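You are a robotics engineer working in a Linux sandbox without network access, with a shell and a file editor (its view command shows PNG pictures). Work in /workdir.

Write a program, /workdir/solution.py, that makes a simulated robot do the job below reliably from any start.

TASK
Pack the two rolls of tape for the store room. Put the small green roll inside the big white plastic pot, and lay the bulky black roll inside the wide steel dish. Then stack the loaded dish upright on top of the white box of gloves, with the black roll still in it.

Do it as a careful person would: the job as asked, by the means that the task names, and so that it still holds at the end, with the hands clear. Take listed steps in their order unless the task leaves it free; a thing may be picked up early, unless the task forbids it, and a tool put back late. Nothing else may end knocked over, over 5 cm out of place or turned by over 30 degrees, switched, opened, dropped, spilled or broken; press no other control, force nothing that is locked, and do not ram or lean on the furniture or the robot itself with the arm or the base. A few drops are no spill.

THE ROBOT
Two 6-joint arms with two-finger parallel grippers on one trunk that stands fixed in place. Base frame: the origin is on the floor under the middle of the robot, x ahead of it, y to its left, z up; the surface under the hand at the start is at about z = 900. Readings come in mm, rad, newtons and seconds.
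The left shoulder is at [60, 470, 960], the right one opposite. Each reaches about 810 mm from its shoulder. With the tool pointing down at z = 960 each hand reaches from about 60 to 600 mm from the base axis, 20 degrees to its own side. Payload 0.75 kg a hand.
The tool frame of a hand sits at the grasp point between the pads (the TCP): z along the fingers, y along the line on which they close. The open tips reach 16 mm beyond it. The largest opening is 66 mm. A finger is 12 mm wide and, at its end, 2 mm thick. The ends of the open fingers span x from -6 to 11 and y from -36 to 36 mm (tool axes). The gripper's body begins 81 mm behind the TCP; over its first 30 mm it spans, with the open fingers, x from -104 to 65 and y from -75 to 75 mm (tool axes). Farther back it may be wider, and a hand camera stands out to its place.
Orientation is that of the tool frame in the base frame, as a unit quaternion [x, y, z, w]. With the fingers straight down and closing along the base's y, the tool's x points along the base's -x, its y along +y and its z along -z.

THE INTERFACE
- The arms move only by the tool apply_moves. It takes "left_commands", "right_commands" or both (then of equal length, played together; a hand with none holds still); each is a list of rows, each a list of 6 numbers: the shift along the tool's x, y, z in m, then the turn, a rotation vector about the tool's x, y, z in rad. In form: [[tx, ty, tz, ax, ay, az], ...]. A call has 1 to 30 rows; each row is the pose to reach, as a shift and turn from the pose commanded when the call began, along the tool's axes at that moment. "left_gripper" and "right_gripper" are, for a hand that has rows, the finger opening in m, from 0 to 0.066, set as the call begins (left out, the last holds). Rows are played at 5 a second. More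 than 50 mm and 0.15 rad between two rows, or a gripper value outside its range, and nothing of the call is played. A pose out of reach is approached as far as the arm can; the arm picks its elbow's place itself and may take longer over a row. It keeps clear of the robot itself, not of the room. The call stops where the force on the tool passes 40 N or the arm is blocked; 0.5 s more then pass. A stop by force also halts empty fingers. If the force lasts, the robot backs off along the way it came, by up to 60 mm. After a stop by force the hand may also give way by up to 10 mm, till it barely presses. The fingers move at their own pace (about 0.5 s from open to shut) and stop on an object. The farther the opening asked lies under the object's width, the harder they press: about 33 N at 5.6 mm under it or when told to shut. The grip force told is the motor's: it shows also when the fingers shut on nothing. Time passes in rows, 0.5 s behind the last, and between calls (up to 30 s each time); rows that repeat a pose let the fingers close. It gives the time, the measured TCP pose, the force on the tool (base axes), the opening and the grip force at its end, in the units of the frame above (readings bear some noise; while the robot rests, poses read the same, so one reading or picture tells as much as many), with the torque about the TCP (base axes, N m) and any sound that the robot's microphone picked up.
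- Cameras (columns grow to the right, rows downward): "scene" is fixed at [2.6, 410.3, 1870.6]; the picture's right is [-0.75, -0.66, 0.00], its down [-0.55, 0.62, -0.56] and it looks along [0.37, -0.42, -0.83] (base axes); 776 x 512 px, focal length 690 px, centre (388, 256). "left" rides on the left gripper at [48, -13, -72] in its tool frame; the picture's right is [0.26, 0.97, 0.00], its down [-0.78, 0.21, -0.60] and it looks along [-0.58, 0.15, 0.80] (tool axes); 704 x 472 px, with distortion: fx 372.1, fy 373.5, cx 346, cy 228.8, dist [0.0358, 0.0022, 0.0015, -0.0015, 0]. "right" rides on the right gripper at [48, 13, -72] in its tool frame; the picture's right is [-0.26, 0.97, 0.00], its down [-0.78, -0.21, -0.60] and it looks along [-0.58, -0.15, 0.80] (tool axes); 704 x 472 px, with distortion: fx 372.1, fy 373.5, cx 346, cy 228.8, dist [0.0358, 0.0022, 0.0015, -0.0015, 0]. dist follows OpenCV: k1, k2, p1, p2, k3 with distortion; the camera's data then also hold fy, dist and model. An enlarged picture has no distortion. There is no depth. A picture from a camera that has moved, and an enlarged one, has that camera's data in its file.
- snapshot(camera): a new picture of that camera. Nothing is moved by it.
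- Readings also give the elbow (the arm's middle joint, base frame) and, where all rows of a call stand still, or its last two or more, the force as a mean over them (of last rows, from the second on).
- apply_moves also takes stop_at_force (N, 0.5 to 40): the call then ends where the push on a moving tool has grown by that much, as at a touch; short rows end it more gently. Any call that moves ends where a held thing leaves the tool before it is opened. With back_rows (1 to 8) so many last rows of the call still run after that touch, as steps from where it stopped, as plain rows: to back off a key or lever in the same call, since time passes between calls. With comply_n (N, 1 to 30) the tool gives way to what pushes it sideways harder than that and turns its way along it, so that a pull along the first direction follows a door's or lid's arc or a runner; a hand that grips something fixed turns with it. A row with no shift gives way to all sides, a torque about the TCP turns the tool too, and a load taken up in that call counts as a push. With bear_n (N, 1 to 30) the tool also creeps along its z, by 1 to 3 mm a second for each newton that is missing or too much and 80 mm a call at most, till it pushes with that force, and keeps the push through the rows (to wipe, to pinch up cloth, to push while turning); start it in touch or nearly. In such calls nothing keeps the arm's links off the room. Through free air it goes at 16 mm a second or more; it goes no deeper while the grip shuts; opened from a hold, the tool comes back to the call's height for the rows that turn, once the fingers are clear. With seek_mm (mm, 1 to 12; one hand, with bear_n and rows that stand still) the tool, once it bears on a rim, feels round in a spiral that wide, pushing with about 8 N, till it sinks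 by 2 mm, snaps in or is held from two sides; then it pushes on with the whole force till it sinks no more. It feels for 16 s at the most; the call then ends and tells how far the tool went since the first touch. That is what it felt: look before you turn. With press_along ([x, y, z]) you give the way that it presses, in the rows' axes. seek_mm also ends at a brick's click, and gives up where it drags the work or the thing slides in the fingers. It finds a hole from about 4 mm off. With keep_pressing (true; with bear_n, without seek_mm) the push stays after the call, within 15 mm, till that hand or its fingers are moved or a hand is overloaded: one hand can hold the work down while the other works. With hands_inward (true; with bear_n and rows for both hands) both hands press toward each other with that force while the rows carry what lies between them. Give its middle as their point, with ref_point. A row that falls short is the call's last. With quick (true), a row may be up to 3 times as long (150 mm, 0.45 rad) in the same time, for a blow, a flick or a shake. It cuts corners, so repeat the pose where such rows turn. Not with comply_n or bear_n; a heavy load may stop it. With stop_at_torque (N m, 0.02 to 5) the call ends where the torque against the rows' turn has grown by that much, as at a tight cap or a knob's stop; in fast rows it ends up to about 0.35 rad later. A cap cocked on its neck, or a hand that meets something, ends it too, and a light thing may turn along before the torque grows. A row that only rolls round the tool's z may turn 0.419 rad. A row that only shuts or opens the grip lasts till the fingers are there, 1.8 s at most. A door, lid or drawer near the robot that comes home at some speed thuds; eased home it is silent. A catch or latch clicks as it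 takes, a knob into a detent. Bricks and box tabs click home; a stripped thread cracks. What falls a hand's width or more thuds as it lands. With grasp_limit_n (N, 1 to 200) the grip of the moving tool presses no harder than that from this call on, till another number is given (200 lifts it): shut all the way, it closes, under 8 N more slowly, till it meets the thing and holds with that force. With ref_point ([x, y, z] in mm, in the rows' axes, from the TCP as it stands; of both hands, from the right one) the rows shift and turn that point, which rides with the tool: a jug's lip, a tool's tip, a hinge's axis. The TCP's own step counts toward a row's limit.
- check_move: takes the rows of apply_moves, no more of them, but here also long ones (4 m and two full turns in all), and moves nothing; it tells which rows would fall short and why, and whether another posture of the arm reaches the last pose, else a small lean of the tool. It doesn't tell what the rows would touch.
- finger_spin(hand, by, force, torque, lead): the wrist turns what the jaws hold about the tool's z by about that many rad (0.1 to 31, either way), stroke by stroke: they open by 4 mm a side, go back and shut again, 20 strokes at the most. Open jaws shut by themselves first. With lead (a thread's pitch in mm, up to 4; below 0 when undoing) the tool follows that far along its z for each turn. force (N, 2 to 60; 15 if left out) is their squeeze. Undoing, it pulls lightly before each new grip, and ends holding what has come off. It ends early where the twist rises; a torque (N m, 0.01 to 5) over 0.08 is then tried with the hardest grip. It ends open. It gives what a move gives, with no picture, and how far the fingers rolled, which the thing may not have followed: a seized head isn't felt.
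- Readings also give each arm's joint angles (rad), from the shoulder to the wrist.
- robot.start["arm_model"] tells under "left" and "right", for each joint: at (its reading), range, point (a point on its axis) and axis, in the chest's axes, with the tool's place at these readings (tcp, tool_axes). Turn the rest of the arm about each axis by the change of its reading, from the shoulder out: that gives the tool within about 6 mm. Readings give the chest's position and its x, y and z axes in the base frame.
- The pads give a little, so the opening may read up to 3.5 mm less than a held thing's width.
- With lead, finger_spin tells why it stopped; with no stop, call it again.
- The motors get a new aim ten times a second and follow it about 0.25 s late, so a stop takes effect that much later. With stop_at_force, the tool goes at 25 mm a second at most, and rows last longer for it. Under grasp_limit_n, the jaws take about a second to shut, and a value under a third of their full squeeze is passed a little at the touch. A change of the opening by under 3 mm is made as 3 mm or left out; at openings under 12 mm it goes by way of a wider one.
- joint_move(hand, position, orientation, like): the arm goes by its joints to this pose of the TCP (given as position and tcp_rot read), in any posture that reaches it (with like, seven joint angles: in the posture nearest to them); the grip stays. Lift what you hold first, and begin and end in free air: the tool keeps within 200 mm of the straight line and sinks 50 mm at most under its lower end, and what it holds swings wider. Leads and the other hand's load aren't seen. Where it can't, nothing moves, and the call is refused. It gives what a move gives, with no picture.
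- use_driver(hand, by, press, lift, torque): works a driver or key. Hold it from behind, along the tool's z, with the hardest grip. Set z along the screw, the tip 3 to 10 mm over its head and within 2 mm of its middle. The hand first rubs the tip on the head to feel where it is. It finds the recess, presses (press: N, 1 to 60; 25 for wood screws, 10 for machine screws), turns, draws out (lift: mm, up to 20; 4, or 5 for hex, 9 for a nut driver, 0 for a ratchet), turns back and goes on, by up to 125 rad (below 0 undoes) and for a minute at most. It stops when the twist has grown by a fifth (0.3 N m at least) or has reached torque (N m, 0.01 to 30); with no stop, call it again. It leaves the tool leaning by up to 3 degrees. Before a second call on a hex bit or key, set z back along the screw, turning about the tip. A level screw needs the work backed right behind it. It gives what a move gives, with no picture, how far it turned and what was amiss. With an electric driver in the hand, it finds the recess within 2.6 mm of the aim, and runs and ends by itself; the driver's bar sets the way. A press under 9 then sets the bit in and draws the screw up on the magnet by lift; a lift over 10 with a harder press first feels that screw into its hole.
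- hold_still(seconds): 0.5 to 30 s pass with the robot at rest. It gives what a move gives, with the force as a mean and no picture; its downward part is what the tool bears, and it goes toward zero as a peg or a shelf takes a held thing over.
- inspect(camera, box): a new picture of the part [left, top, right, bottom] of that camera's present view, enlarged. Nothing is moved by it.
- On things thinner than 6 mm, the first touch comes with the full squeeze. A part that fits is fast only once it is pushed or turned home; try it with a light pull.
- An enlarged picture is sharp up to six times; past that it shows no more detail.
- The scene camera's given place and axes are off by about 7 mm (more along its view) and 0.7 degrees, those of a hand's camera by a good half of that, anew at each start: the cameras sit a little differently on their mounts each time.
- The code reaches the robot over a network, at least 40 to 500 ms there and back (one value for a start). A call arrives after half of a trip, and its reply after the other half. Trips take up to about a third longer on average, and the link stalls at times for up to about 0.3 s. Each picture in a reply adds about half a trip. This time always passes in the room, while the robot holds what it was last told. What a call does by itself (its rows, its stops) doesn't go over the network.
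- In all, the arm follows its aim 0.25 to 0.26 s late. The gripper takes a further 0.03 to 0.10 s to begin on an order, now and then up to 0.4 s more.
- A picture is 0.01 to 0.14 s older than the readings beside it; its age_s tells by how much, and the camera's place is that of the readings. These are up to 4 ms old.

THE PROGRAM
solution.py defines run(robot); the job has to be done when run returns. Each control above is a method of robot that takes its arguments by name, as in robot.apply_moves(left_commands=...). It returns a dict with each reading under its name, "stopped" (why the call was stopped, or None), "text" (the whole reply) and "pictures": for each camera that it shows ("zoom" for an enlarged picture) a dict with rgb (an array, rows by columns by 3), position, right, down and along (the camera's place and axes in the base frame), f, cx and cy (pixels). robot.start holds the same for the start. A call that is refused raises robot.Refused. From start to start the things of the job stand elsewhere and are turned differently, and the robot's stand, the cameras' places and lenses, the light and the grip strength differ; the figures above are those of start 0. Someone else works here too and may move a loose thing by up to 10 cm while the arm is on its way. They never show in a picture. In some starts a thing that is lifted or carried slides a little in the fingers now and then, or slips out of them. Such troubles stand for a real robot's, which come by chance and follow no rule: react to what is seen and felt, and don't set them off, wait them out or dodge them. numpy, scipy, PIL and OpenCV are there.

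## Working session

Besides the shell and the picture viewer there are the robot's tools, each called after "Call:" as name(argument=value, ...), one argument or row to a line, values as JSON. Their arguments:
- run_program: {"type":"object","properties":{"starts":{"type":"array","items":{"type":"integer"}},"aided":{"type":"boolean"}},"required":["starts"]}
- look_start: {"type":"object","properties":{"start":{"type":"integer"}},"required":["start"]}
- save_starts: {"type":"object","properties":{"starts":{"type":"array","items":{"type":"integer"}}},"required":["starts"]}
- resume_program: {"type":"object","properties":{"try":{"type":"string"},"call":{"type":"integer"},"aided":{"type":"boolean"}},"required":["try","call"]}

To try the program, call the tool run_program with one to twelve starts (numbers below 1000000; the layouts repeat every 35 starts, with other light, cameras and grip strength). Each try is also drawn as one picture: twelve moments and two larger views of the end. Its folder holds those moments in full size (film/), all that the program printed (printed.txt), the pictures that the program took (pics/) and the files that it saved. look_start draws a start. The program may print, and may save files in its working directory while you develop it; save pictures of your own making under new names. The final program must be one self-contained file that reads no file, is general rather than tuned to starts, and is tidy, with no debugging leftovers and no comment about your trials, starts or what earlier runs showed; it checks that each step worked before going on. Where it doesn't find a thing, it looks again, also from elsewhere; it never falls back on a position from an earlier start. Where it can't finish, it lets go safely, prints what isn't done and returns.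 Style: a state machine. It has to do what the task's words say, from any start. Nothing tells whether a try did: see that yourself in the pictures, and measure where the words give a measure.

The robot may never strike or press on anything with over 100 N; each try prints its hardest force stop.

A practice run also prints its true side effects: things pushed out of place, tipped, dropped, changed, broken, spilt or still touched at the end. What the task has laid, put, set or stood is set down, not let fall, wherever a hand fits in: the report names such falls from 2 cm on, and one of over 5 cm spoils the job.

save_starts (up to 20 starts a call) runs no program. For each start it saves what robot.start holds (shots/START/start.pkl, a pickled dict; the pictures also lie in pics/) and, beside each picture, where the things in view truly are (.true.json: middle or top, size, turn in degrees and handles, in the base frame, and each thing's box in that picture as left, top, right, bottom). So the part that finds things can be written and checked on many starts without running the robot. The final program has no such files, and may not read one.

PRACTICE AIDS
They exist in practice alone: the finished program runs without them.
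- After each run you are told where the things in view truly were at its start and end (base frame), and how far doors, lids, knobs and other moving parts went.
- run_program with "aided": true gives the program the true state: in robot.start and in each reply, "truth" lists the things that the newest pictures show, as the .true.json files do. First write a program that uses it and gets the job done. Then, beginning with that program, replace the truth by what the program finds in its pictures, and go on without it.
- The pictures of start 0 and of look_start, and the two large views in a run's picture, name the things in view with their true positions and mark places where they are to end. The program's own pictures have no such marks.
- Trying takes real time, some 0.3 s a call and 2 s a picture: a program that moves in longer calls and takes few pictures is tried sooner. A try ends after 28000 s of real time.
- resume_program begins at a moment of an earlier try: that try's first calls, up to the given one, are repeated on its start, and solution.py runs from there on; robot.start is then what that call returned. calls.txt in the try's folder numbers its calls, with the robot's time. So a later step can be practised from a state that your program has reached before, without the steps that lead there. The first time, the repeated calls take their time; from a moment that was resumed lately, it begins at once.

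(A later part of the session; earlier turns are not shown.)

View /workdir/runs/035_start4217/film.png

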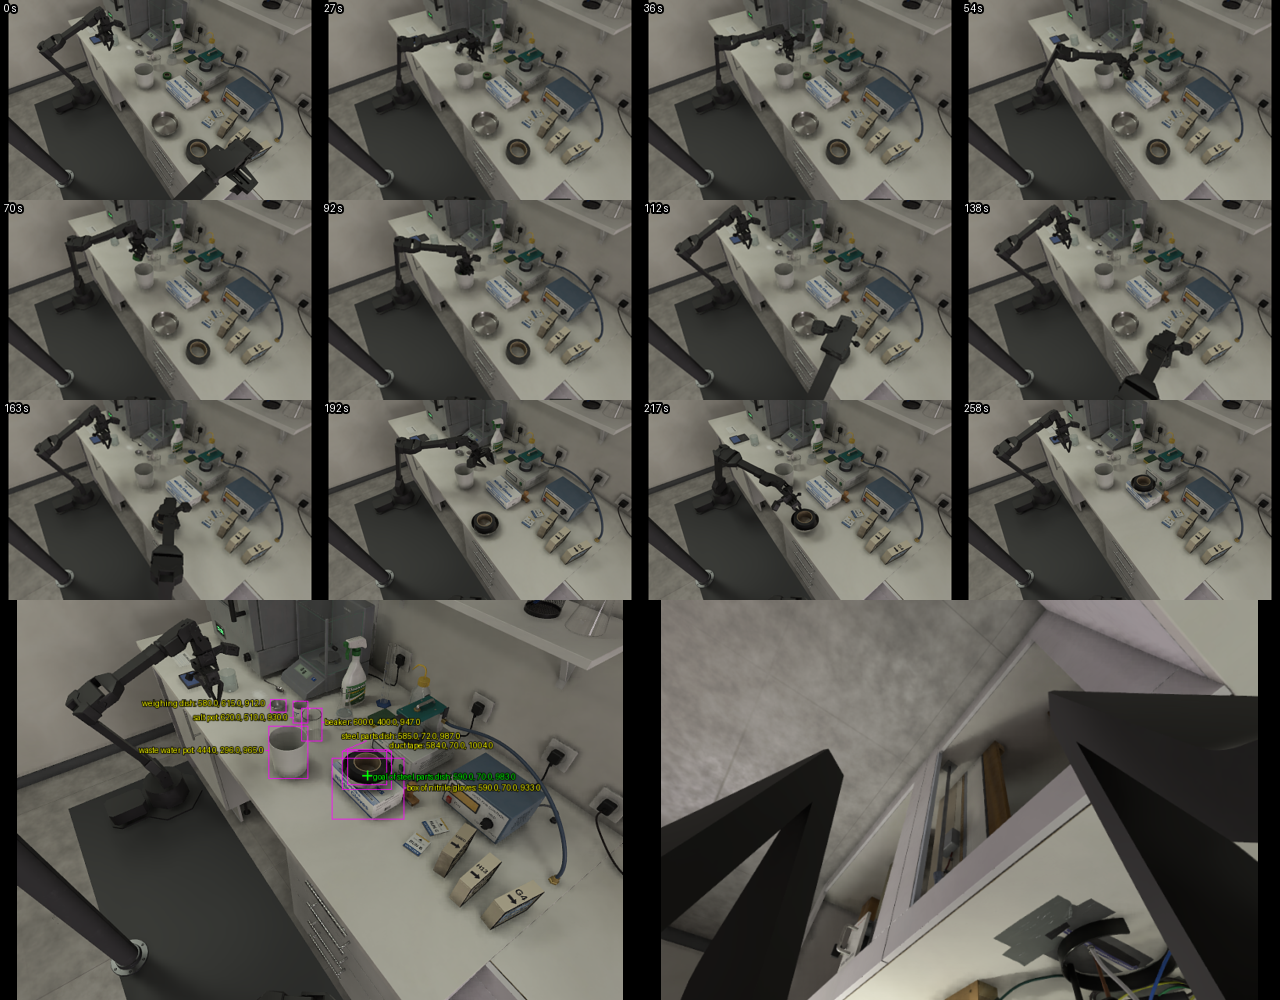

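```bash
cd /workdir && cat src/a_head.py src/c_arm.py src/d_bench.py
```

```text
"""Pack two rolls of tape: green into the pot, black into the dish, the dish onto the glove box.

Units are mm and degrees in the base frame.  Things are found by fitting their known shapes to
edges in the pictures: coarsely with the scene camera, finely with the camera of the working hand.
"""
from contextlib import suppress
from copy import copy
from dataclasses import dataclass, replace
from enum import Enum, auto
from functools import cached_property
from itertools import product

import cv2
import numpy as np
from scipy.optimize import least_squares
from scipy.spatial.transform import Rotation as Rot

UP = np.array([0.0, 0.0, 1.0])
BENCH_Z = 900.0
OPEN = 66.0


def pairwise(items):
    return zip(items, items[1:])


def unit(v):
    return v / np.linalg.norm(v, axis=-1, keepdims=True)


def heading(degrees):
    a = np.radians(degrees)
    return np.stack([np.cos(a), np.sin(a), np.zeros_like(a)], axis=-1)


def bearing(v):
    return float(np.degrees(np.arctan2(v[1], v[0])))


def apart(a, b):
    """Horizontal distance."""
    return np.linalg.norm(np.asarray(a)[..., :2] - np.asarray(b)[..., :2], axis=-1)


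def angle_between(a, b):
    return float(np.degrees(np.arccos(np.clip(unit(a) @ unit(b), -1, 1))))


def turn_onto(a, b):
    """The shortest rotation that takes direction a to direction b."""
    axis = np.cross(unit(a), unit(b))
    return Rot.from_rotvec(axis / (np.linalg.norm(axis) + 1e-12) * np.radians(angle_between(a, b)))


def yaw(degrees):
    return Rot.from_euler("z", degrees, degrees=True)


class Trouble(Exception):
    """A step has not worked; the text tells what was seen or felt."""


# -------------------------------------------------------------------------------------- arms

DOWN = Rot.from_quat([0.0, 1.0, 0.0, 0.0])
CRUISE_Z = BENCH_Z + 190
FRICTION = 6.0
ROWS_IN_A_CALL = 24
TIP = np.array([3.4, 0.0, 16.0])
RAIL = np.array([(x, y, -73) for x in (-20, 20) for y in (-75, -38, 0, 38, 75)], float)
CAMERA_BLOCK = np.array([(x, y, -71) for x in (42, 63) for y in (-28, 28)], float)
HOUSING = np.array([(x, y, z) for x in (-104, -62) for y in (-24, 24) for z in (-94, -135)], float)
BODY = np.vstack([RAIL, CAMERA_BLOCK, HOUSING, ring(50, -130)[::3], ring(50, -200)[::3]])


def hand_points(gap):
    """Points on the outside of the hand, in the tool frame."""
    levels = [(3, 3, 16), (8, 13, -8), (15, 23, -30), (22, 28, -50)]
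    return np.vstack([BODY, [finger_point(side, gap, s * x, y, z)
                             for x, y, z in levels for side in (-1, 1) for s in (-1, 1)]])


def rod(a, b, radius):
    ball = radius * unit(np.array([p for p in product((-1.0, 0.0, 1.0), repeat=3) if any(p)]))
    return np.vstack([a + ball, b + ball])


@dataclass(frozen=True)
class Pose:
    position: np.ndarray
    rotation: Rot

    def moved(self, shift):
        return Pose(self.position + shift, self.rotation)

    def raised_to(self, height):
        return self.moved(UP * max(height - self.position[2], 0))

    def turn_to(self, other):
        return np.degrees((other.rotation * self.rotation.inv()).magnitude())

    def steps_to(self, other, count):
        turn = (other.rotation * self.rotation.inv()).as_rotvec()
        return [Pose(self.position + t * (other.position - self.position), Rot.from_rotvec(t * turn) * self.rotation)
                for t in np.linspace(0, 1, count + 1)[1:]]

    def to_base(self, points):
        return self.rotation.apply(points) + self.position

    def to_tool(self, points):
        return self.rotation.inv().apply(points - self.position)

    def place_in_tool(self, place):
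        return Place(self.to_tool(place.foot), self.rotation.inv().apply(place.up))

    def place_in_base(self, place):
        return Place(self.to_base(place.foot), self.rotation.apply(place.up))


class Link:
    """The robot's controls together with its newest readings."""

    def __init__(self, robot):
        self.robot = robot
        self.readings = robot.start

    def call(self, control, **arguments):
        try:
            reply = getattr(self.robot, control)(**arguments)
        except self.robot.Refused as refusal:
            raise Trouble(f"{control} was refused: {refusal}") from refusal
        if "left_position" in reply:
            self.readings = reply
        return reply


class Arm:
    """One arm.  Its poses are the readings, corrected by the skew that its camera has measured."""

    def __init__(self, link, name):
        self.link, self.name = link, name
        self.side = 1 if name == "left" else -1
        start = link.robot.start
        model = start["arm_model"][name]
        shoulder, elbow, wrist = (np.array(model["point"][k]) for k in (1, 3, 5))
        self.shoulder = shoulder + start["chest position"]
        self.upper, self.fore = np.linalg.norm(elbow - shoulder), np.linalg.norm(wrist - elbow)
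        self.hand = np.linalg.norm(model["tcp"] - wrist)
        self.camera = HandCamera(self.side)
        self.camera.calibrate(start["pictures"][name])
        self.skew, self.levelled = Rot.identity(), False
        self.aim = self._read_rotation()

    def _read(self, what):
        return np.array(self.link.readings[f"{self.name}_{what}"], float)

    def _read_rotation(self):
        return Rot.from_quat(self._read("tcp_rot"))

    @property
    def pose(self):
        return Pose(self._read("position"), self.skew * self._read_rotation())

    @property
    def gap(self):
        return float(self._read("finger_gap"))

    def view(self):
        picture = self.link.call("snapshot", camera=self.name)["pictures"][self.name]
        return self.camera.view(picture, self.pose.position, self.pose.rotation, self.gap)

    def find(self, view, shape, near, span):
        """The best fit of a thing in a view of the hand's camera, whose tilt and height are not quite known."""
        here, fits = self.pose.position, []
        tilts = [Rot.from_rotvec((3 if self.levelled else 4.5) * s, degrees=True) for s in SPOKES[::12]]

        def merit(fit):
            upright = fit.swung(turn_onto(fit.up, UP), here)
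            return fit.quality - 0.01 * np.clip(abs(upright.foot[2] - near.foot[2]) - 3, 0, 15)

        for rise, tilt in product((0, -8, 8), [Rot.identity(), *tilts]):
            guess = near.moved(rise * UP).swung(tilt, here)
            fit = locate(view, shape, guess, span, 12.0, 5.0, near.turn + np.array(shape.turn_play))
            if fit:
                fits += [fit, refine(view, shape, refine(view, shape, fit, 12.0, 5.0, reach=10.0), 12.0, 5.0)]
                if max(map(merit, fits)) > 0.85:
                    break
        return max(fits, key=merit, default=None)

    def level_by(self, up):
        """Correct the skew by a direction just seen that is known to be upward; gives the correction."""
        turn = turn_onto(up, UP)
        self.skew, self.levelled = turn * self.skew, True
        return turn

    def posture(self, pose):
        """Shoulder-to-wrist distance, bend of the wrist, roll of the hand, elbow and wrist for a pose."""
        _, across, axis = (self.skew.as_matrix().T @ pose.rotation.as_matrix()).T
        wrist = pose.position - self.hand * axis
        distance = np.linalg.norm(wrist - self.shoulder)
        line = (wrist - self.shoulder) / distance
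        run = min((distance ** 2 + self.upper ** 2 - self.fore ** 2) / (2 * distance), self.upper)
        elbow = self.shoulder + run * line + np.sqrt(self.upper ** 2 - run ** 2) * unit(UP - line[2] * line)
        hinge = unit(np.cross(wrist - elbow, axis))
        roll = np.degrees(np.arctan2(np.cross(hinge, across) @ axis, hinge @ across))
        return distance, angle_between(wrist - elbow, axis), roll, elbow, wrist

    def roll(self, pose):
        return self.posture(pose)[2]

    def solids(self, pose):
        """Convex pieces that cover the arm in a pose."""
        *_, elbow, wrist = self.posture(pose)
        return [rod(self.shoulder, elbow, 50), rod(elbow, wrist, 55), rod(wrist, pose.to_base(-110 * UP), 50),
                pose.to_base(np.vstack([HOUSING, RAIL - 25 * UP, RAIL])),
                pose.to_base(np.vstack([CAMERA_BLOCK, CAMERA_BLOCK - 35 * UP])),
                pose.to_base(np.vstack(finger_solids(self.gap)))]

    def slack(self, pose, most_roll=168.0):
        """How far a pose lies inside the arm's limits: 25 is ample, and below 0 it is outside.

        The elbow has to stay well bent, since friction reads as a great force along a stretched arm.
        """
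        distance, bend, roll, _, _ = self.posture(pose)
        return min(0.35 * (self.upper + self.fore - 10 - distance), distance - 170,
                   3 * (123 - bend), 3 * (bend - 15), 3 * (most_roll - abs(roll)))

    def leaned(self, rotation, towards, degrees):
        """A rotation of the hand, with the fingers tipped away from the shoulder and towards a point."""
        return Rot.from_rotvec(unit(np.cross(towards - self.shoulder, UP)) * degrees, degrees=True) * rotation

    def within_reach(self, pose):
        """The pose, with the hand leaning as far as it takes to reach it."""
        best, most = pose, -np.inf
        for lean in range(0, 61, 3):
            trial = Pose(pose.position, self.leaned(pose.rotation, pose.position, lean))
            slack = self.slack(trial, most_roll=np.inf)
            if slack > most:
                best, most = trial, slack
            if most > 20:
                break
        return best

    def between(self, a, b, count, lean):
        """Poses from a to b on a straight line, with the hand rolling the way that its joint allows.

        A hand that may lean keeps the direction of its lean as it rolls.  Any other turns about the
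        vertical, so that its load stays level.
        """
        tips, turns = [], []
        for pose in (a, b):
            tip = turn_onto(-UP, pose.rotation.apply(UP))
            turn = bearing((tip.inv() * pose.rotation).apply([-1.0, 0, 0]))
            natural = bearing(pose.position - self.shoulder) - self.roll(pose)
            turns.append(natural + (turn - natural + 180) % 360 - 180)
            tips.append((tip if lean else yaw(-turn) * tip * yaw(turn)).as_rotvec())
        poses = []
        for t in np.linspace(0, 1, count + 1)[1:]:
            tip, turn = Rot.from_rotvec((1 - t) * tips[0] + t * tips[1]), yaw((1 - t) * turns[0] + t * turns[1])
            poses.append(Pose((1 - t) * a.position + t * b.position, (tip * turn if lean else turn * tip) * DOWN))
        return poses

    def line(self, a, b, step, turn_step, lean):
        """Poses from a to b, no more than a step and a turn apart."""
        turn = sum(p.turn_to(q) for p, q in pairwise([a] + self.between(a, b, 4, lean)))
        count = 1 + int(max(np.linalg.norm(b.position - a.position) / step, turn / turn_step))
        poses = self.between(a, b, count, lean)
        if lean:
            poses = [self.within_reach(p) for p in poses[:-1]] + [b]
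        return [pose for p, q in pairwise([a] + poses) for pose in p.steps_to(q, 1 + int(p.turn_to(q) / turn_step))]

    def play(self, poses, gap=None):
        """Send poses as rows, each as a change from the pose now read, which makes up for the soft joints."""
        here = self.pose
        for first in range(0, len(poses), ROWS_IN_A_CALL):
            chunk = poses[first:first + ROWS_IN_A_CALL]
            turns = [self.skew.inv() * p.rotation * here.rotation.inv() * self.skew for p in chunk]
            rows = [[*(self.aim.inv().apply(p.position - here.position) / 1000),
                     *self.aim.inv().apply(turn.as_rotvec())] for p, turn in zip(chunk, turns)]
            arguments = {f"{self.name}_commands": [[float(v) for v in row] for row in rows]}
            if gap is not None:
                arguments[f"{self.name}_gripper"] = min(gap, OPEN) / 1000
            stopped = self.link.call("apply_moves", **arguments)["stopped"]
            self.aim, here = turns[-1] * self.aim, chunk[-1]
            if stopped or (self.aim * self._read_rotation().inv()).magnitude() > np.radians(5):
                self.aim = self._read_rotation()
            if stopped:
                raise Trouble(f"the {self.name} arm was stopped: {stopped}")

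    def move(self, *targets, step=30.0, turn_step=7.0, gap=None, lean=False):
        poses = [self.pose]
        for target in targets:
            poses += self.line(poses[-1], target, step, turn_step, lean)
        self.play(poses[1:] + poses[-1:], gap)

    def travel(self, goal):
        """Take the empty hand to a pose, above all that stands on the bench and round the shoulder, and open it."""
        if self.pose.position[2] < CRUISE_Z - 20:
            self.move(self.within_reach(self.pose.raised_to(CRUISE_Z)), step=18.0, lean=True)
        waypoints = [self.within_reach(goal.raised_to(CRUISE_Z))]
        swings = [bearing(pose.position - self.shoulder) for pose in (self.pose, goal)]
        if np.ptp(swings) > 80:
            middle = self.between(self.pose, waypoints[0], 2, lean=True)[0]
            wide = self.shoulder + 280 * heading(np.mean(swings))
            waypoints.insert(0, middle.moved((wide - middle.position) * (1, 1, 0)))
        self.move(*waypoints, step=35.0, gap=OPEN, lean=True)
        if goal.position[2] < CRUISE_Z:
            self.move(goal, step=15.0, lean=True)

    def settle(self, target):
        for _ in range(4):
            if np.linalg.norm(self.pose.position - target.position) < 1.5:
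                break
            self.move(target, step=4.0, turn_step=2.0)

    def feel_way(self, poses, back, weight=0.0):
        """Go through poses that lead against the direction back; tells whether a touch has ended that.

        Friction shows as force too and may stall the hand for a moment.  So a touch is a push far
        beyond the usual one, or a lesser push that holds the hand back twice over.
        """
        pushes = [FRICTION - weight]
        for pose in poses:
            usual = max(np.median(pushes), pushes[0])
            for _ in range(2):
                self.move(pose, step=5.0, turn_step=2.0)
                push, lag = self._read("ft_force") @ back, (self.pose.position - pose.position) @ back
                if push > usual + 10:
                    return True
                if push < usual + 3 or lag < 1.5:
                    break
            else:
                return True
            pushes.append(push)
        return False

    def set_gap(self, gap):
        self.play([self.pose] * 6, gap)


# ------------------------------------------------------------------------------------- bench

WORK_AREA = np.array([(x, y, BENCH_Z + 20) for x in range(260, 661, 50) for y in range(-480, 481, 60)])


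class Bench:
    """Where the things are, kept up to date with the scene camera.

    That camera's mounting is uncertain, so it is shifted till it agrees with the working hand.
    """

    def __init__(self, link, arms):
        self.link, self.arms = link, arms
        self.places = {}
        self.in_scene, self.first_seen, self.found_by_hand = {}, {}, set()
        self.not_there, self.failed_grasps = [], []
        self.shift, self.paired = np.zeros(3), False
        self.clutter = self.glass = np.zeros((0, 4))
        self.scene = View(link.robot.start["pictures"]["scene"])

    @property
    def dish_loaded(self):
        roll, dish = self.places.get(BLACK), self.places.get(DISH)
        return bool(roll and dish and apart(roll.foot, dish.foot) < 60)

    def looks_of(self, shape):
        return BLACK_FACE if shape is BLACK and self.dish_loaded else shape

    def forget(self, *shapes):
        for shape in shapes:
            self.places.pop(shape, None)
            self.in_scene.pop(shape, None)
            self.found_by_hand.discard(shape)

    def columns(self, without=()):
        """The known things as upright cylinders."""
        columns = [np.zeros((0, 4))]
        for shape, place in self.places.items():
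            if shape not in without:
                middles = place.to_base(shape.columns[:, :3] * (1, 1, 0))
                columns.append(np.column_stack([middles[:, :2], shape.columns[:, 2],
                                                place.foot[2] + shape.columns[:, 3]]))
        return np.vstack(columns)

    def in_front_of(self, shape, place, eye):
        """The other things that may hide part of a thing from an eye."""
        def distance(s, p):
            return np.linalg.norm(p.at(s.height) - eye)

        return [p.to_base(s.hull) for s, p in self.places.items()
                if s is not shape and (s, shape) != (DISH, BLACK) and place.foot[2] < p.foot[2] + s.height - 15
                and (distance(s, p) < distance(shape, place) or (s, shape) == (BLACK, DISH))]

    def pair(self, shape, by_hand):
        """Shift the scene camera, and all that it has seen, so that it sees a thing where the hand does.

        Unless the camera sees the thing at this moment, a wide difference means that the thing was moved.
        """
        in_view = shape in self.refresh([shape])
        if shape in self.in_scene:
            error = (by_hand.foot - self.in_scene[shape].foot) * (1, 1, 0)
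            if np.linalg.norm(self.shift + error) < 48 and (in_view or not self.paired or np.linalg.norm(error) < 22):
                self.shift, self.paired = self.shift + error, True
                self.in_scene, self.first_seen = ({s: p.moved(error) for s, p in places.items()}
                                                  for places in (self.in_scene, self.first_seen))
                self.clutter, self.glass = self.clutter + (*error, 0), self.glass + (*error, 0)
                self.places.update(self.in_scene)
            else:
                del self.in_scene[shape]
        self.places[shape] = by_hand

    def refresh(self, shapes, load=()):
        """Check that things are still in their places and search for those that are not; gives those seen."""
        self.scene = View(self.link.call("snapshot", camera="scene")["pictures"]["scene"])
        self.scene.origin += self.shift
        robot = [solid for arm in self.arms for solid in arm.solids(arm.pose)] + list(load)
        seen = []
        for shape in shapes:
            known = self.in_scene.get(shape) or self.places.get(shape)
            fit = known and self._fit(self.scene, robot, shape, known, 10 if shape in self.in_scene else 30)
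            if not (fit and fit.quality > 0.55 and fit.seen > 0.3):
                fit = self._search(robot, shape, known)
            if fit:
                if not known or fit.seen > 0.6 or (fit.quality > 0.7 and apart(fit.foot, known.foot) > 30):
                    self._note(shape, fit)
                elif apart(fit.foot, known.foot) > 15:
                    continue
                seen.append(shape)
            elif known and shape not in self.found_by_hand and self._share_in_view(robot, shape, known) > 0.7:
                self.forget(shape)
        if self.dish_loaded and self.places[BLACK] is self.in_scene.get(BLACK):
            floor = self.places[DISH].foot[2] + DISH.floor
            self.places[BLACK] = self.in_scene[BLACK] = self._along_sight(self.places[BLACK], BLACK, floor)
        return seen

    def map_clutter(self):
        """Find what else stands about.  In front of the nearest thing, the bench's edge would pass for clutter."""
        view = self.scene.without([solid for arm in self.arms for solid in arm.solids(arm.pose)], 20)
        front = min([400.0] + [place.foot[0] for place in self.places.values()])
        self.clutter = clutter(self._without_known(view), front)
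        self.map_glass(view)

    def map_glass(self, view):
        view = self._without_known(view)
        for place in survey(view, BEAKER):
            fit = locate(view, BEAKER, place, 6, 4.0, 1.0)
            if fit and fit.quality > 0.6 and fit.seen > 0.25 and self._has_room(BEAKER, fit):
                self.glass = BEAKER.columns + (*fit.at(BEAKER.height)[:2], 0, BENCH_Z)
                return

    def hidden_by(self, arm, pose):
        """The share of the work area and of the known things that an arm would hide from the scene camera."""
        points = np.vstack([WORK_AREA, *(place.to_base(shape.hull) for shape, place in self.places.items())])
        return 1 - self.scene.without(arm.solids(pose), 25).sees(self.scene.project(points)).mean()

    def _without_known(self, view):
        return view.without([place.to_base(shape.hull) for shape, place in self.places.items()], 8)

    def _masked(self, view, robot, shape, place):
        return view.without(robot, 8 if self.paired else 15).without(self.in_front_of(shape, place, view.origin), 2)

    def _share_in_view(self, robot, shape, place):
        view = self._masked(self.scene, robot, shape, place)
        return view.sees(view.project(place.to_base(shape.hull[shape.hull[:, 2] > 0]))).mean()

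    def _fit(self, view, robot, shape, near, span):
        fit = locate(self._masked(view, robot, shape, near), self.looks_of(shape), replace(near, up=UP), span, 4.0, 0.7)
        return fit and self._along_sight(replace(fit, up=UP), shape, near.foot[2])

    def _along_sight(self, place, shape, height):
        """The place that looks the same to the scene camera, but stands at another height."""
        sight = place.at(shape.height) - self.scene.origin
        return place.moved(sight * (height - place.foot[2]) / sight[2])

    def _zoom(self, shape, place):
        pixels = self.scene.project(place.to_base(shape.hull))
        size = np.array(self.scene.usable.shape[::-1])
        half = size * min(max(0.75 * (np.ptp(pixels, axis=0) / size).max(), 0.09), 0.45)
        middle = np.clip((pixels.min(axis=0) + pixels.max(axis=0)) / 2, half, size - half)
        box = [int(v) for v in (*(middle - half), *(middle + half))]
        view = View(self.link.call("inspect", camera="scene", box=box)["pictures"]["zoom"], self.scene.white)
        view.origin += self.shift
        return view

    def _has_room(self, shape, place):
        others = self.columns(without=(shape, BLACK, DISH) if shape in (BLACK, DISH) else (shape,))
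        return room(place.at(15)[None], others)[0] > 0.5 * shape.radius

    def _search(self, robot, shape, known):
        """Look for a thing all over the bench and on the box, and make sure of it in an enlarged picture."""
        view, candidates = self.scene.without(robot, 8), []
        if shape is DISH and BLACK in self.places:
            view = view.without([self.places[BLACK].to_base(BLACK.hull)], 2)
        for height in [BENCH_Z] + [BENCH_Z + BOX.height] * (shape in (GREEN, BLACK, DISH)):
            for place in survey(view, BLACK_FACE if shape is BLACK else shape, height):
                place = self._resting(shape, place)
                if place and self._has_room(shape, place):
                    candidates.append(self._fit(self.scene, robot, shape, place, 6))
        best = None
        for place in sorted(filter(None, candidates), key=lambda p: -p.quality)[:3]:
            if place.quality > 0.3 and not (best and best.quality > 0.72):
                fit = self._fit(self._zoom(shape, place), robot, shape, place, 10)
                if fit and self._credible(shape, fit, known) and not (best and best.quality > fit.quality):
                    best = fit
        return best

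    def _credible(self, shape, fit, known):
        """A fit far from the last known place, or where a hand has looked in vain, has to be a better one."""
        in_vain = any(s is shape and apart(p.foot, fit.foot) < 25 for s, p in self.not_there)
        far = known and apart(known.foot, fit.foot) > 150
        return fit.seen > 0.3 and fit.quality > (0.75 if in_vain or far else 0.58)

    def doubt(self, shape):
        """A hand has looked for a thing in vain, so drop its place, and distrust a weak fit there from now on."""
        place = self.places[shape]
        if place is self.in_scene.get(shape) and place.quality < 0.75:
            self.not_there.append((shape, place))
        self.forget(shape)

    def _resting(self, shape, place):
        """A candidate at the height of what would bear it there, or None where it would float."""
        if shape is BLACK and DISH in self.places:
            inside = self._along_sight(place, shape, self.places[DISH].foot[2] + DISH.floor)
            if apart(inside.foot, self.places[DISH].foot) < 20:
                return inside
        on_box = BOX in self.places and room(place.at(-10)[None], self.columns(without=set(self.places) - {BOX}))[0] < 0
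        return place if on_box or place.foot[2] < BENCH_Z + 20 else None

    def _note(self, shape, fit):
        self.first_seen.setdefault(shape, fit)
        self.found_by_hand.discard(shape)
        before = self.in_scene.get(shape) or self.places.get(shape)
        if shape not in self.in_scene or apart(fit.foot, before.foot) > 6:
            self.in_scene[shape] = fit
        if before is None or apart(fit.foot, before.foot) > 6:
            self.places[shape] = fit
```

```bash
cd /workdir && cat src/f_job.py
```

```text
# ----------------------------------------------------------------------------- state machine

class State(Enum):
    SURVEY = auto()
    SEARCH = auto()
    PREVIEW = auto()
    PICK = auto()
    CARRY = auto()
    AIM = auto()
    SET_DOWN = auto()
    CHECK = auto()
    RECOVER = auto()
    PUT_BACK = auto()
    ABANDON = auto()
    FINISH = auto()
    END = auto()


LOOKOUTS = [(220, 330), (220, 150), (330, 150), (330, 330), (440, 330), (440, 150)]
TRIES_FOR_AN_ERRAND = 8


class Job:
    """Works through the errands in their order.  Each state's method returns the next state."""

    def __init__(self, robot):
        self.link = Link(robot)
        self.arms = [Arm(self.link, name) for name in ("left", "right")]
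        self.bench = Bench(self.link, self.arms)
        self.errands = [GreenIntoPot(), BlackIntoDish(), DishOntoBox()]
        self.pot_aside = PotAside()
        self.done = set()
        self.setbacks = {errand: 0 for errand in (*self.errands, self.pot_aside)}
        self.errand, self.arm = self.errands[0], self.arms[0]
        self.stance = self.load = self.origin = self.doubted = None

    def run(self):
        state = State.SURVEY
        while state is not State.END:
            try:
                state = getattr(self, state.name.lower())()
            except Trouble as trouble:
                print(f"While {self.errand.words}: {trouble}.")
                self.setbacks[self.errand] += 1
                if self.setbacks[self.errand] < TRIES_FOR_AN_ERRAND + 4:
                    state = State.RECOVER
                else:
                    state = State.END if state in (State.ABANDON, State.FINISH) else State.ABANDON
        missing = [errand.words for errand in self.errands if errand not in self.done]
        print("Not done: " + "; ".join(missing) + "." if missing else "All done.")

    @property
    def planner(self):
        return Planner(self.bench, self.arm)

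    # The states.

    def survey(self):
        """Clear the scene camera's view, see where everything is, and take up the first errand left."""
        _, black, dish = self.errands
        if not self.bench.first_seen:
            self.bench.refresh(self.loose_things())
        self.park()
        self.bench.refresh(self.loose_things())
        self.bench.map_clutter()
        if not self.bench.dish_loaded:
            self.done -= {black, dish}
        left = [e for e in self.errands if e not in self.done and self.setbacks[e] < TRIES_FOR_AN_ERRAND]
        if not left or (left[0] is dish and black not in self.done):
            return State.END
        self.errand = left[0]
        if not {self.errand.thing, self.errand.target} <= set(self.bench.places):
            return State.SEARCH
        self.arm = min(self.arms, key=lambda arm: Planner(self.bench, arm).picking(self.errand)[0])
        return State.PREVIEW

    def search(self):
        """Look with the hands for what the scene camera has not found."""
        errand, places = self.errand, self.bench.places
        self.setbacks[errand] += 1
        arms = sorted(self.arms, key=lambda arm: apart(arm.shoulder, places[errand.target].foot)
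                      if errand.target in places else 0)
        self.arm = arms[0]
        if errand.target is POT and POT in places and self.see_green_in_pot():
            self.done.add(errand)
            return State.SURVEY
        for self.arm in arms:
            for x, y in LOOKOUTS:
                self.arm.travel(self.arm.within_reach(Pose(np.array([x, y * self.arm.side, CRUISE_Z + 110]), DOWN)))
                self.discover([shape for shape in (errand.thing, errand.target) if shape not in places])
                if {errand.thing, errand.target} <= set(places):
                    return State.SURVEY
            self.park()
        self.setbacks[errand] += 1
        raise Trouble("a thing is nowhere to be seen")

    def preview(self):
        """Measure a landmark with the empty hand, and bring the scene camera into line with that hand."""
        errand = self.errand
        _, picking, leaving = self.planner.picking(errand)
        for shape, stance in ((errand.thing, picking), (errand.target, leaving)):
            if shape is errand.landmark or (shape is errand.target and not self.scene_vouches_for(shape)):
                self.bench.pair(shape, self.look_at(shape, errand.grip.rotation(stance)))
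        return State.CHECK if errand.seems_done(self.bench) else State.PICK

    def pick(self):
        """Look from afar and from close by, pinch the thing's wall, and lift it a little."""
        arm, errand, grip = self.arm, self.errand, self.errand.grip
        _, self.stance, _ = self.planner.picking(errand)
        place = self.look_at(errand.thing, grip.rotation(self.stance))
        self.bench.refresh([shape for shape in self.loose_things() if shape not in errand.carried])
        self.require(errand.target)
        cost, self.stance, _ = self.planner.picking(errand)
        if cost > CRAMPED and self.can_make_room():
            self.errand = self.pot_aside
            return State.PICK
        if cost > IMPOSSIBLE:
            raise Trouble(f"the {errand.thing.name} is out of reach")
        self.bench.failed_grasps.append(grip.pose(place, self.stance))
        arm.travel(grip.pose(place, self.stance, grip.depth + 30))
        place = self.measure(errand.thing, 14)
        if place is None:
            raise Trouble(f"the {errand.thing.name} is no longer under the hand")

        entry = grip.pose(place, self.stance, grip.depth + 14)
        arm.move(entry, step=6.0, gap=grip.entry_gap)
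        arm.settle(entry)
        place = place.moved(self.last_look(errand.carried[-1]))
        *way_in, pinch = (grip.pose(place, self.stance, off) for off in (grip.depth + 3, grip.depth - 6, 7, 0))
        if not arm.feel_way([*way_in, pinch], grip.back(self.stance)):
            arm.settle(pinch)
        elif arm.pose.position[2] > pinch.position[2] + 8:
            raise Trouble(f"a finger has met the top of the {errand.thing.name}")
        arm.set_gap(0.0)
        if not grip.holds(arm.gap):
            raise Trouble(f"the fingers have not closed on the wall of the {errand.thing.name}")

        self.origin, self.bench.failed_grasps = place, []
        self.stance = replace(self.stance, held=pinch.place_in_tool(place))
        errand.picked_at(self.bench, place)
        self.load = np.vstack([pinch.to_tool(self.bench.places[s].to_base(s.hull)) for s in errand.carried])
        self.bench.forget(*errand.carried)
        for _ in range(3):
            if arm.pose.position[2] < pinch.position[2] + 18:
                arm.move(pinch.moved(38 * UP), step=6.0)
        self.require_hold()
        return State.PUT_BACK if errand is self.pot_aside else State.CARRY

    def carry(self):
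        """Bring the load to the target, so far aside that the hand's camera can see past it."""
        errand = self.errand
        self.see_hold()
        self.watch_with_load(self.loose_things())
        cost, self.stance = self.planner.placing(errand, self.stance, self.load)
        if cost > IMPOSSIBLE:
            raise Trouble(f"the {errand.target.name} is out of reach")
        self.step_aside(0.33)
        return State.AIM

    def aim(self):
        """Make sure that the target has stayed in its place, and line the load up with it.

        If neither camera sees it, the load is put back for a clear look, but only once for the same place.
        """
        errand, places = self.errand, self.bench.places
        before = places[errand.target]
        self.see_hold()
        seen = self.see_target()
        if not seen:
            self.step_aside(0.6)
            seen = self.see_target()
        if not seen and not (self.doubted and apart(self.doubted.foot, before.foot) < 20):
            self.doubted = before
            raise Trouble(f"the {errand.target.name} is not seen under the hand")
        if apart(before.foot, places[errand.target].foot) > 20:
            self.setbacks[errand] += 1
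            return State.CARRY if self.setbacks[errand] < TRIES_FOR_AN_ERRAND else State.RECOVER
        hover = errand.pose(self.arm, places[errand.target], self.stance, errand.hover)
        self.convey(hover)
        self.arm.settle(hover)
        return State.SET_DOWN

    def set_down(self):
        """Lower the load till it is borne, let go, and draw the fingers out."""
        arm, errand, target = self.arm, self.errand, self.bench.places[self.errand.target]
        over, final = (errand.pose(arm, target, self.stance, height) for height in (errand.hover, 0))
        descent = [errand.pose(arm, target, self.stance, height) for height in errand.descent]
        touched = arm.feel_way(descent, UP, errand.weight)
        self.require_hold()
        left = arm.pose.position[2] - final.position[2]
        if not (errand.arrived(touched, left) or (touched and self.see_roll_seated())):
            arm.move(over, step=8.0, lean=errand.may_lean)
            raise Trouble(f"the {errand.thing.name} has not come to rest at the height expected")
        self.let_go(errand.way_out(arm, target, self.stance))
        errand.expect(self.bench)
        return State.CHECK

    def check(self):
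        """See with the hand's camera that the thing lies where it belongs."""
        errand = self.errand
        if self.see_green_in_pot() if errand.target is POT else self.see_dish_in_order() or self.see_dish_in_order():
            self.done.add(errand)
            return State.FINISH if len(self.done) == len(self.errands) else State.SURVEY
        if errand.seems_done(self.bench):
            self.setbacks[errand] += 1
            return State.PICK if self.setbacks[errand] < TRIES_FOR_AN_ERRAND else State.SURVEY
        raise Trouble(f"the {errand.thing.name} is not where it belongs")

    def recover(self):
        """After a trouble, set down what the hand still holds, or free the empty hand, and begin anew."""
        arm, grip = self.arm, self.errand.grip
        self.link.call("hold_still", seconds=1.5)
        if self.load is not None and grip.holds(arm.gap):
            return State.PUT_BACK
        self.load = None
        if self.stance and arm.pose.position[2] < CRUISE_Z - 20:
            arm.set_gap(max(arm.gap + 6, grip.release_gap))
            arm.move(arm.pose.moved(40 * grip.back(self.stance)), step=8.0, lean=True)
        return State.SURVEY

    def put_back(self):
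        """Return the load to a free spot at or near the place where it was picked."""
        arm, errand, grip = self.arm, self.errand, self.errand.grip
        spot, self.stance = self.planner.free_spot(errand, self.origin, self.stance, self.load)
        self.convey(grip.pose(spot.moved(45 * UP), self.stance))
        arm.feel_way([grip.pose(spot.moved(h * UP), self.stance) for h in range(30, -19, -4)], UP, errand.weight)
        self.let_go([arm.pose.moved(grip.back(self.stance) * (grip.depth + 30))])
        return State.SURVEY

    def abandon(self):
        """Out of tries, lower what the hand holds till it is borne, and let go."""
        if self.load is not None:
            here = self.arm.pose
            drop = here.to_base(self.load)[:, 2].min() - BENCH_Z
            with suppress(Trouble):
                self.arm.feel_way([here.moved(-h * UP) for h in np.arange(5, drop + 15, 5)], UP, self.errand.weight)
            self.let_go([self.arm.pose.moved(50 * UP)])
        return State.FINISH

    def finish(self):
        self.park()
        return State.END

    # Moving.

    def park(self):
        for arm in self.arms:
            pose = Planner(self.bench, arm).parking()
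            if np.linalg.norm(arm.pose.position - pose.position) > 30:
                arm.travel(pose)

    def convey(self, goal):
        waypoints = self.planner.route(self.errand, goal, self.load)
        self.arm.move(*waypoints, step=self.errand.speed, turn_step=5.0, lean=self.errand.may_lean)
        self.require_hold()

    def step_aside(self, share):
        """Take the load to where the hand's camera sees a share of the target."""
        self.convey(self.planner.glance(self.errand, self.stance, self.load, self.view_past_load(), share))

    def let_go(self, way_out):
        self.arm.set_gap(max(self.errand.grip.release_gap, self.arm.gap + 6))
        self.load = None
        self.arm.move(*way_out, step=8.0)

    # Checking.

    def require(self, *shapes):
        for shape in shapes:
            if shape not in self.bench.places:
                raise Trouble(f"the {shape.name} is no longer where it was")

    def require_hold(self):
        if not self.errand.grip.holds(self.arm.gap):
            raise Trouble(f"the {self.errand.thing.name} has slipped from the fingers")

    def can_make_room(self):
        aside = self.pot_aside
        return self.errand is not aside and self.setbacks[aside] < 3 and aside.may_free(self.bench, self.errand.thing)

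    # Looking.

    def loose_things(self):
        """What the scene camera can be expected to see."""
        hidden = list(self.errand.carried) if self.load is not None else []
        hidden += [GREEN] if self.errands[0] in self.done else []
        return [shape for shape in (BLACK, DISH, BOX, POT, GREEN) if shape not in hidden]

    def scene_vouches_for(self, shape):
        return self.bench.paired and shape in self.bench.refresh([shape])

    def look_at(self, shape, like):
        """Measure a thing from above; where that fails, from another side and over a wider span."""
        self.require(shape)
        place = None
        for pose, span in zip(self.planner.viewpoints(shape, like), (50, 110, 110)):
            self.arm.travel(pose)
            place = self.measure(shape, span)
            if place and self.arm.camera.measured:
                break
        if place is None:
            self.bench.doubt(shape)
            raise Trouble(f"the {self.arm.name} hand does not see the {shape.name} where it was")
        if not len(self.bench.glass):
            self.bench.map_glass(self.arm.view())
        return place

    def measure(self, shape, span):
        """Fit a thing in a picture of the empty hand, and level the arm by it; gives None if it is not there.

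        A loaded dish is found by way of its roll.
        """
        arm, places = self.arm, self.bench.places
        view = arm.view()
        first = BLACK if shape is DISH and self.bench.dish_loaded else shape
        fits = {first: self.spot(view, first, places[first], span)}
        if fits[first] is None:
            return None
        if first is not shape:
            fits[DISH] = self.dish_round(view, fits[BLACK], span)
            if fits[DISH] is None:
                return None
        clear = fits[first].quality > 0.65 and fits[first].seen > 0.4
        if clear and fits[first].tilt < (4.5 if arm.levelled and first is not shape else 9.0):
            turn = arm.level_by(fits[first].up)
            fits = {s: fit.swung(turn, arm.pose.position) for s, fit in fits.items()}
        places.update(fits)
        return places[shape]

    def last_look(self, shape):
        """From just over a thing, how far it lies from its noted place."""
        place, view = self.bench.places[shape], self.arm.view()
        view = view.without(self.bench.in_front_of(shape, place, view.origin), 2)
        fit = refine(view, BLACK_FACE if shape is BLACK else shape, place, 5.0, 0.7)
        if fit.seen > 0.15 and (fit.outline < 0.4 or apart(fit.foot, place.foot) > 7):
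            raise Trouble(f"the {shape.name} has moved under the hand")
        return (fit.at(shape.height) - place.at(shape.height)) * (fit.outline > 0.85 and fit.seen > 0.3)

    def spot(self, view, shape, near, span):
        view = view.without(self.bench.in_front_of(shape, near, view.origin), 2)
        place = self.arm.find(view, self.bench.looks_of(shape), near, span)
        return place if place and place.quality > 0.5 and place.seen * place.quality > 0.13 else None

    def dish_round(self, view, roll, span):
        """The dish in which a roll has just been seen."""
        places, view = self.bench.places, view.without([roll.to_base(BLACK.hull)], 2)
        offset = (places[DISH].foot - places[BLACK].foot) * (1, 1, 0) if span < 20 else np.zeros(3)
        near = replace(roll, foot=roll.at(-DISH.floor) + offset)
        fit = locate(view, DISH, near, 4 if span < 20 else 8, 1.0, 0.5)
        if fit and fit.quality > 0.6 and fit.seen > 0.15:
            return fit
        return near if span < 20 else self.spot(view, DISH, replace(near, up=UP), 30)

    def best_on_bench(self, view, shape, candidates):
        """The best clear fit of a thing near one of some candidates, upright on the bench and in reach, or None."""
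        fits = filter(None, (self.spot(view, shape, candidate, 30) for candidate in candidates))
        fits = [fit.swung(turn_onto(fit.up, UP), self.arm.pose.position) for fit in fits if fit.tilt < 9]
        fits = [fit for fit in fits if fit.quality > 0.63 and fit.foot[0] < 700 and abs(fit.foot[2] - BENCH_Z) < 22]
        return max(fits, key=lambda fit: fit.quality, default=None)

    def discover(self, shapes):
        """Look for things in the hand's present view, and make sure of each find from close above it."""
        view, places = self.arm.view(), self.bench.places
        hints = {shape: self.best_on_bench(view, shape, survey(view, shape)) for shape in shapes}
        for shape in filter(hints.get, shapes):
            places[shape] = hints[shape]
            for pose in self.planner.viewpoints(shape, DOWN)[:1]:
                self.arm.travel(pose)
                fit = self.best_on_bench(self.arm.view(), shape, [hints[shape]])
                if fit and fit.seen > 0.6:
                    places[shape] = fit
                    self.bench.found_by_hand.add(shape)
            if shape not in self.bench.found_by_hand:
                self.bench.forget(shape)

    def see_hold(self):
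        """The black roll may turn or slide in the fingers, so see how it sits there now."""
        if self.errand.thing is not BLACK:
            return
        pose, view = self.arm.pose, self.arm.view()
        before, hinge = pose.place_in_base(self.stance.held), pose.rotation.apply([0.0, 1.0, 0.0])
        guesses = [before.swung(Rot.from_rotvec(turn * hinge, degrees=True), pose.position).moved(-sag * before.up)
                   for turn in (0, -8, 8, -16, 16, -24, 24) for sag in (0, 7)]
        fit = max((refine(view, BLACK_FACE, guess, 8.0, 10.0) for guess in guesses), key=lambda fit: fit.outline)
        changed = angle_between(fit.up, before.up) > 4 or np.linalg.norm(fit.foot - before.foot) > 4
        if changed and fit.outline > 0.85:
            self.stance = replace(self.stance, held=pose.place_in_tool(fit))
            self.load = pose.to_tool(fit.to_base(BLACK.hull))

    def view_past_load(self):
        pieces = [self.arm.pose.to_base(self.load)]
        if self.errand.thing is BLACK:
            pieces = map(self.arm.pose.place_in_base(self.stance.held).to_base, BLACK.sectors)
        view = self.arm.view().without(pieces, 4)
        view.credit_for_hidden = 0.9
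        return view

    def see_target(self):
        """Tells whether the loaded hand, or else the scene camera, sees the target.

        The pot shows well enough past the load to improve the aim.
        """
        shape, places = self.errand.target, self.bench.places
        aim = places[shape]
        fit = locate(self.view_past_load(), shape, aim, 28, 4.0, 1.0, aim.turn + np.array(shape.turn_play))
        off = apart(fit.foot, aim.foot) if fit and fit.seen > 0.1 else np.inf
        if off < self.errand.leeway and fit.quality > (0.38 if off < 15 else 0.53):
            if shape is POT:
                places[shape] = aim.moved((fit.at(POT.height) - aim.foot) * (1, 1, 0))
            return True
        return shape in self.watch_with_load([shape])

    def see_green_in_pot(self):
        pot = self.bench.places[POT]
        floor = pot.to_base(np.vstack([ring(radius, POT.floor + GREEN.height) for radius in range(10, 50, 5)]))
        for pose in self.planner.viewpoints(POT, self.arm.pose.rotation)[:3]:
            self.arm.travel(pose)
            view = self.arm.view()
            pixels = view.project(floor)
            if ((view.sample(view.tones["green"], pixels) > 0.12) & view.sees(pixels)).mean() > 0.06:
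                return True
        return False

    def see_dish_in_order(self):
        self.look_at(DISH, self.arm.pose.rotation)
        return self.errand.is_done(self.bench)

    def see_roll_seated(self):
        """Tells whether the hand sees the black roll flat and at its final height, though the load has slid."""
        errand = self.errand
        if BLACK not in errand.carried:
            return False
        height = self.bench.places[errand.target].foot[2] + errand.rest + DISH.floor * (errand.thing is DISH)
        middle = self.arm.pose.to_base(self.load).mean(axis=0)
        fit = locate(self.arm.view(), BLACK_FACE, Place(np.append(middle[:2], height), UP), 16, 8.0, 4.0)
        return bool(fit and fit.quality > 0.55 and fit.seen > 0.15 and fit.tilt < 7 and fit.foot[2] < height + 10)

    def watch_with_load(self, shapes):
        """Refresh the places with the scene camera; gives the things seen."""
        target, places = self.errand.target, self.bench.places
        before = places[target]
        seen = self.bench.refresh(shapes, [self.arm.pose.to_base(self.load)])
        self.require(target)
        if places[target] is not before and places[target].seen < 0.6:
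            raise Trouble(f"the {target.name} has been moved and is half hidden")
        return seen


def run(robot):
    Job(robot).run()
```

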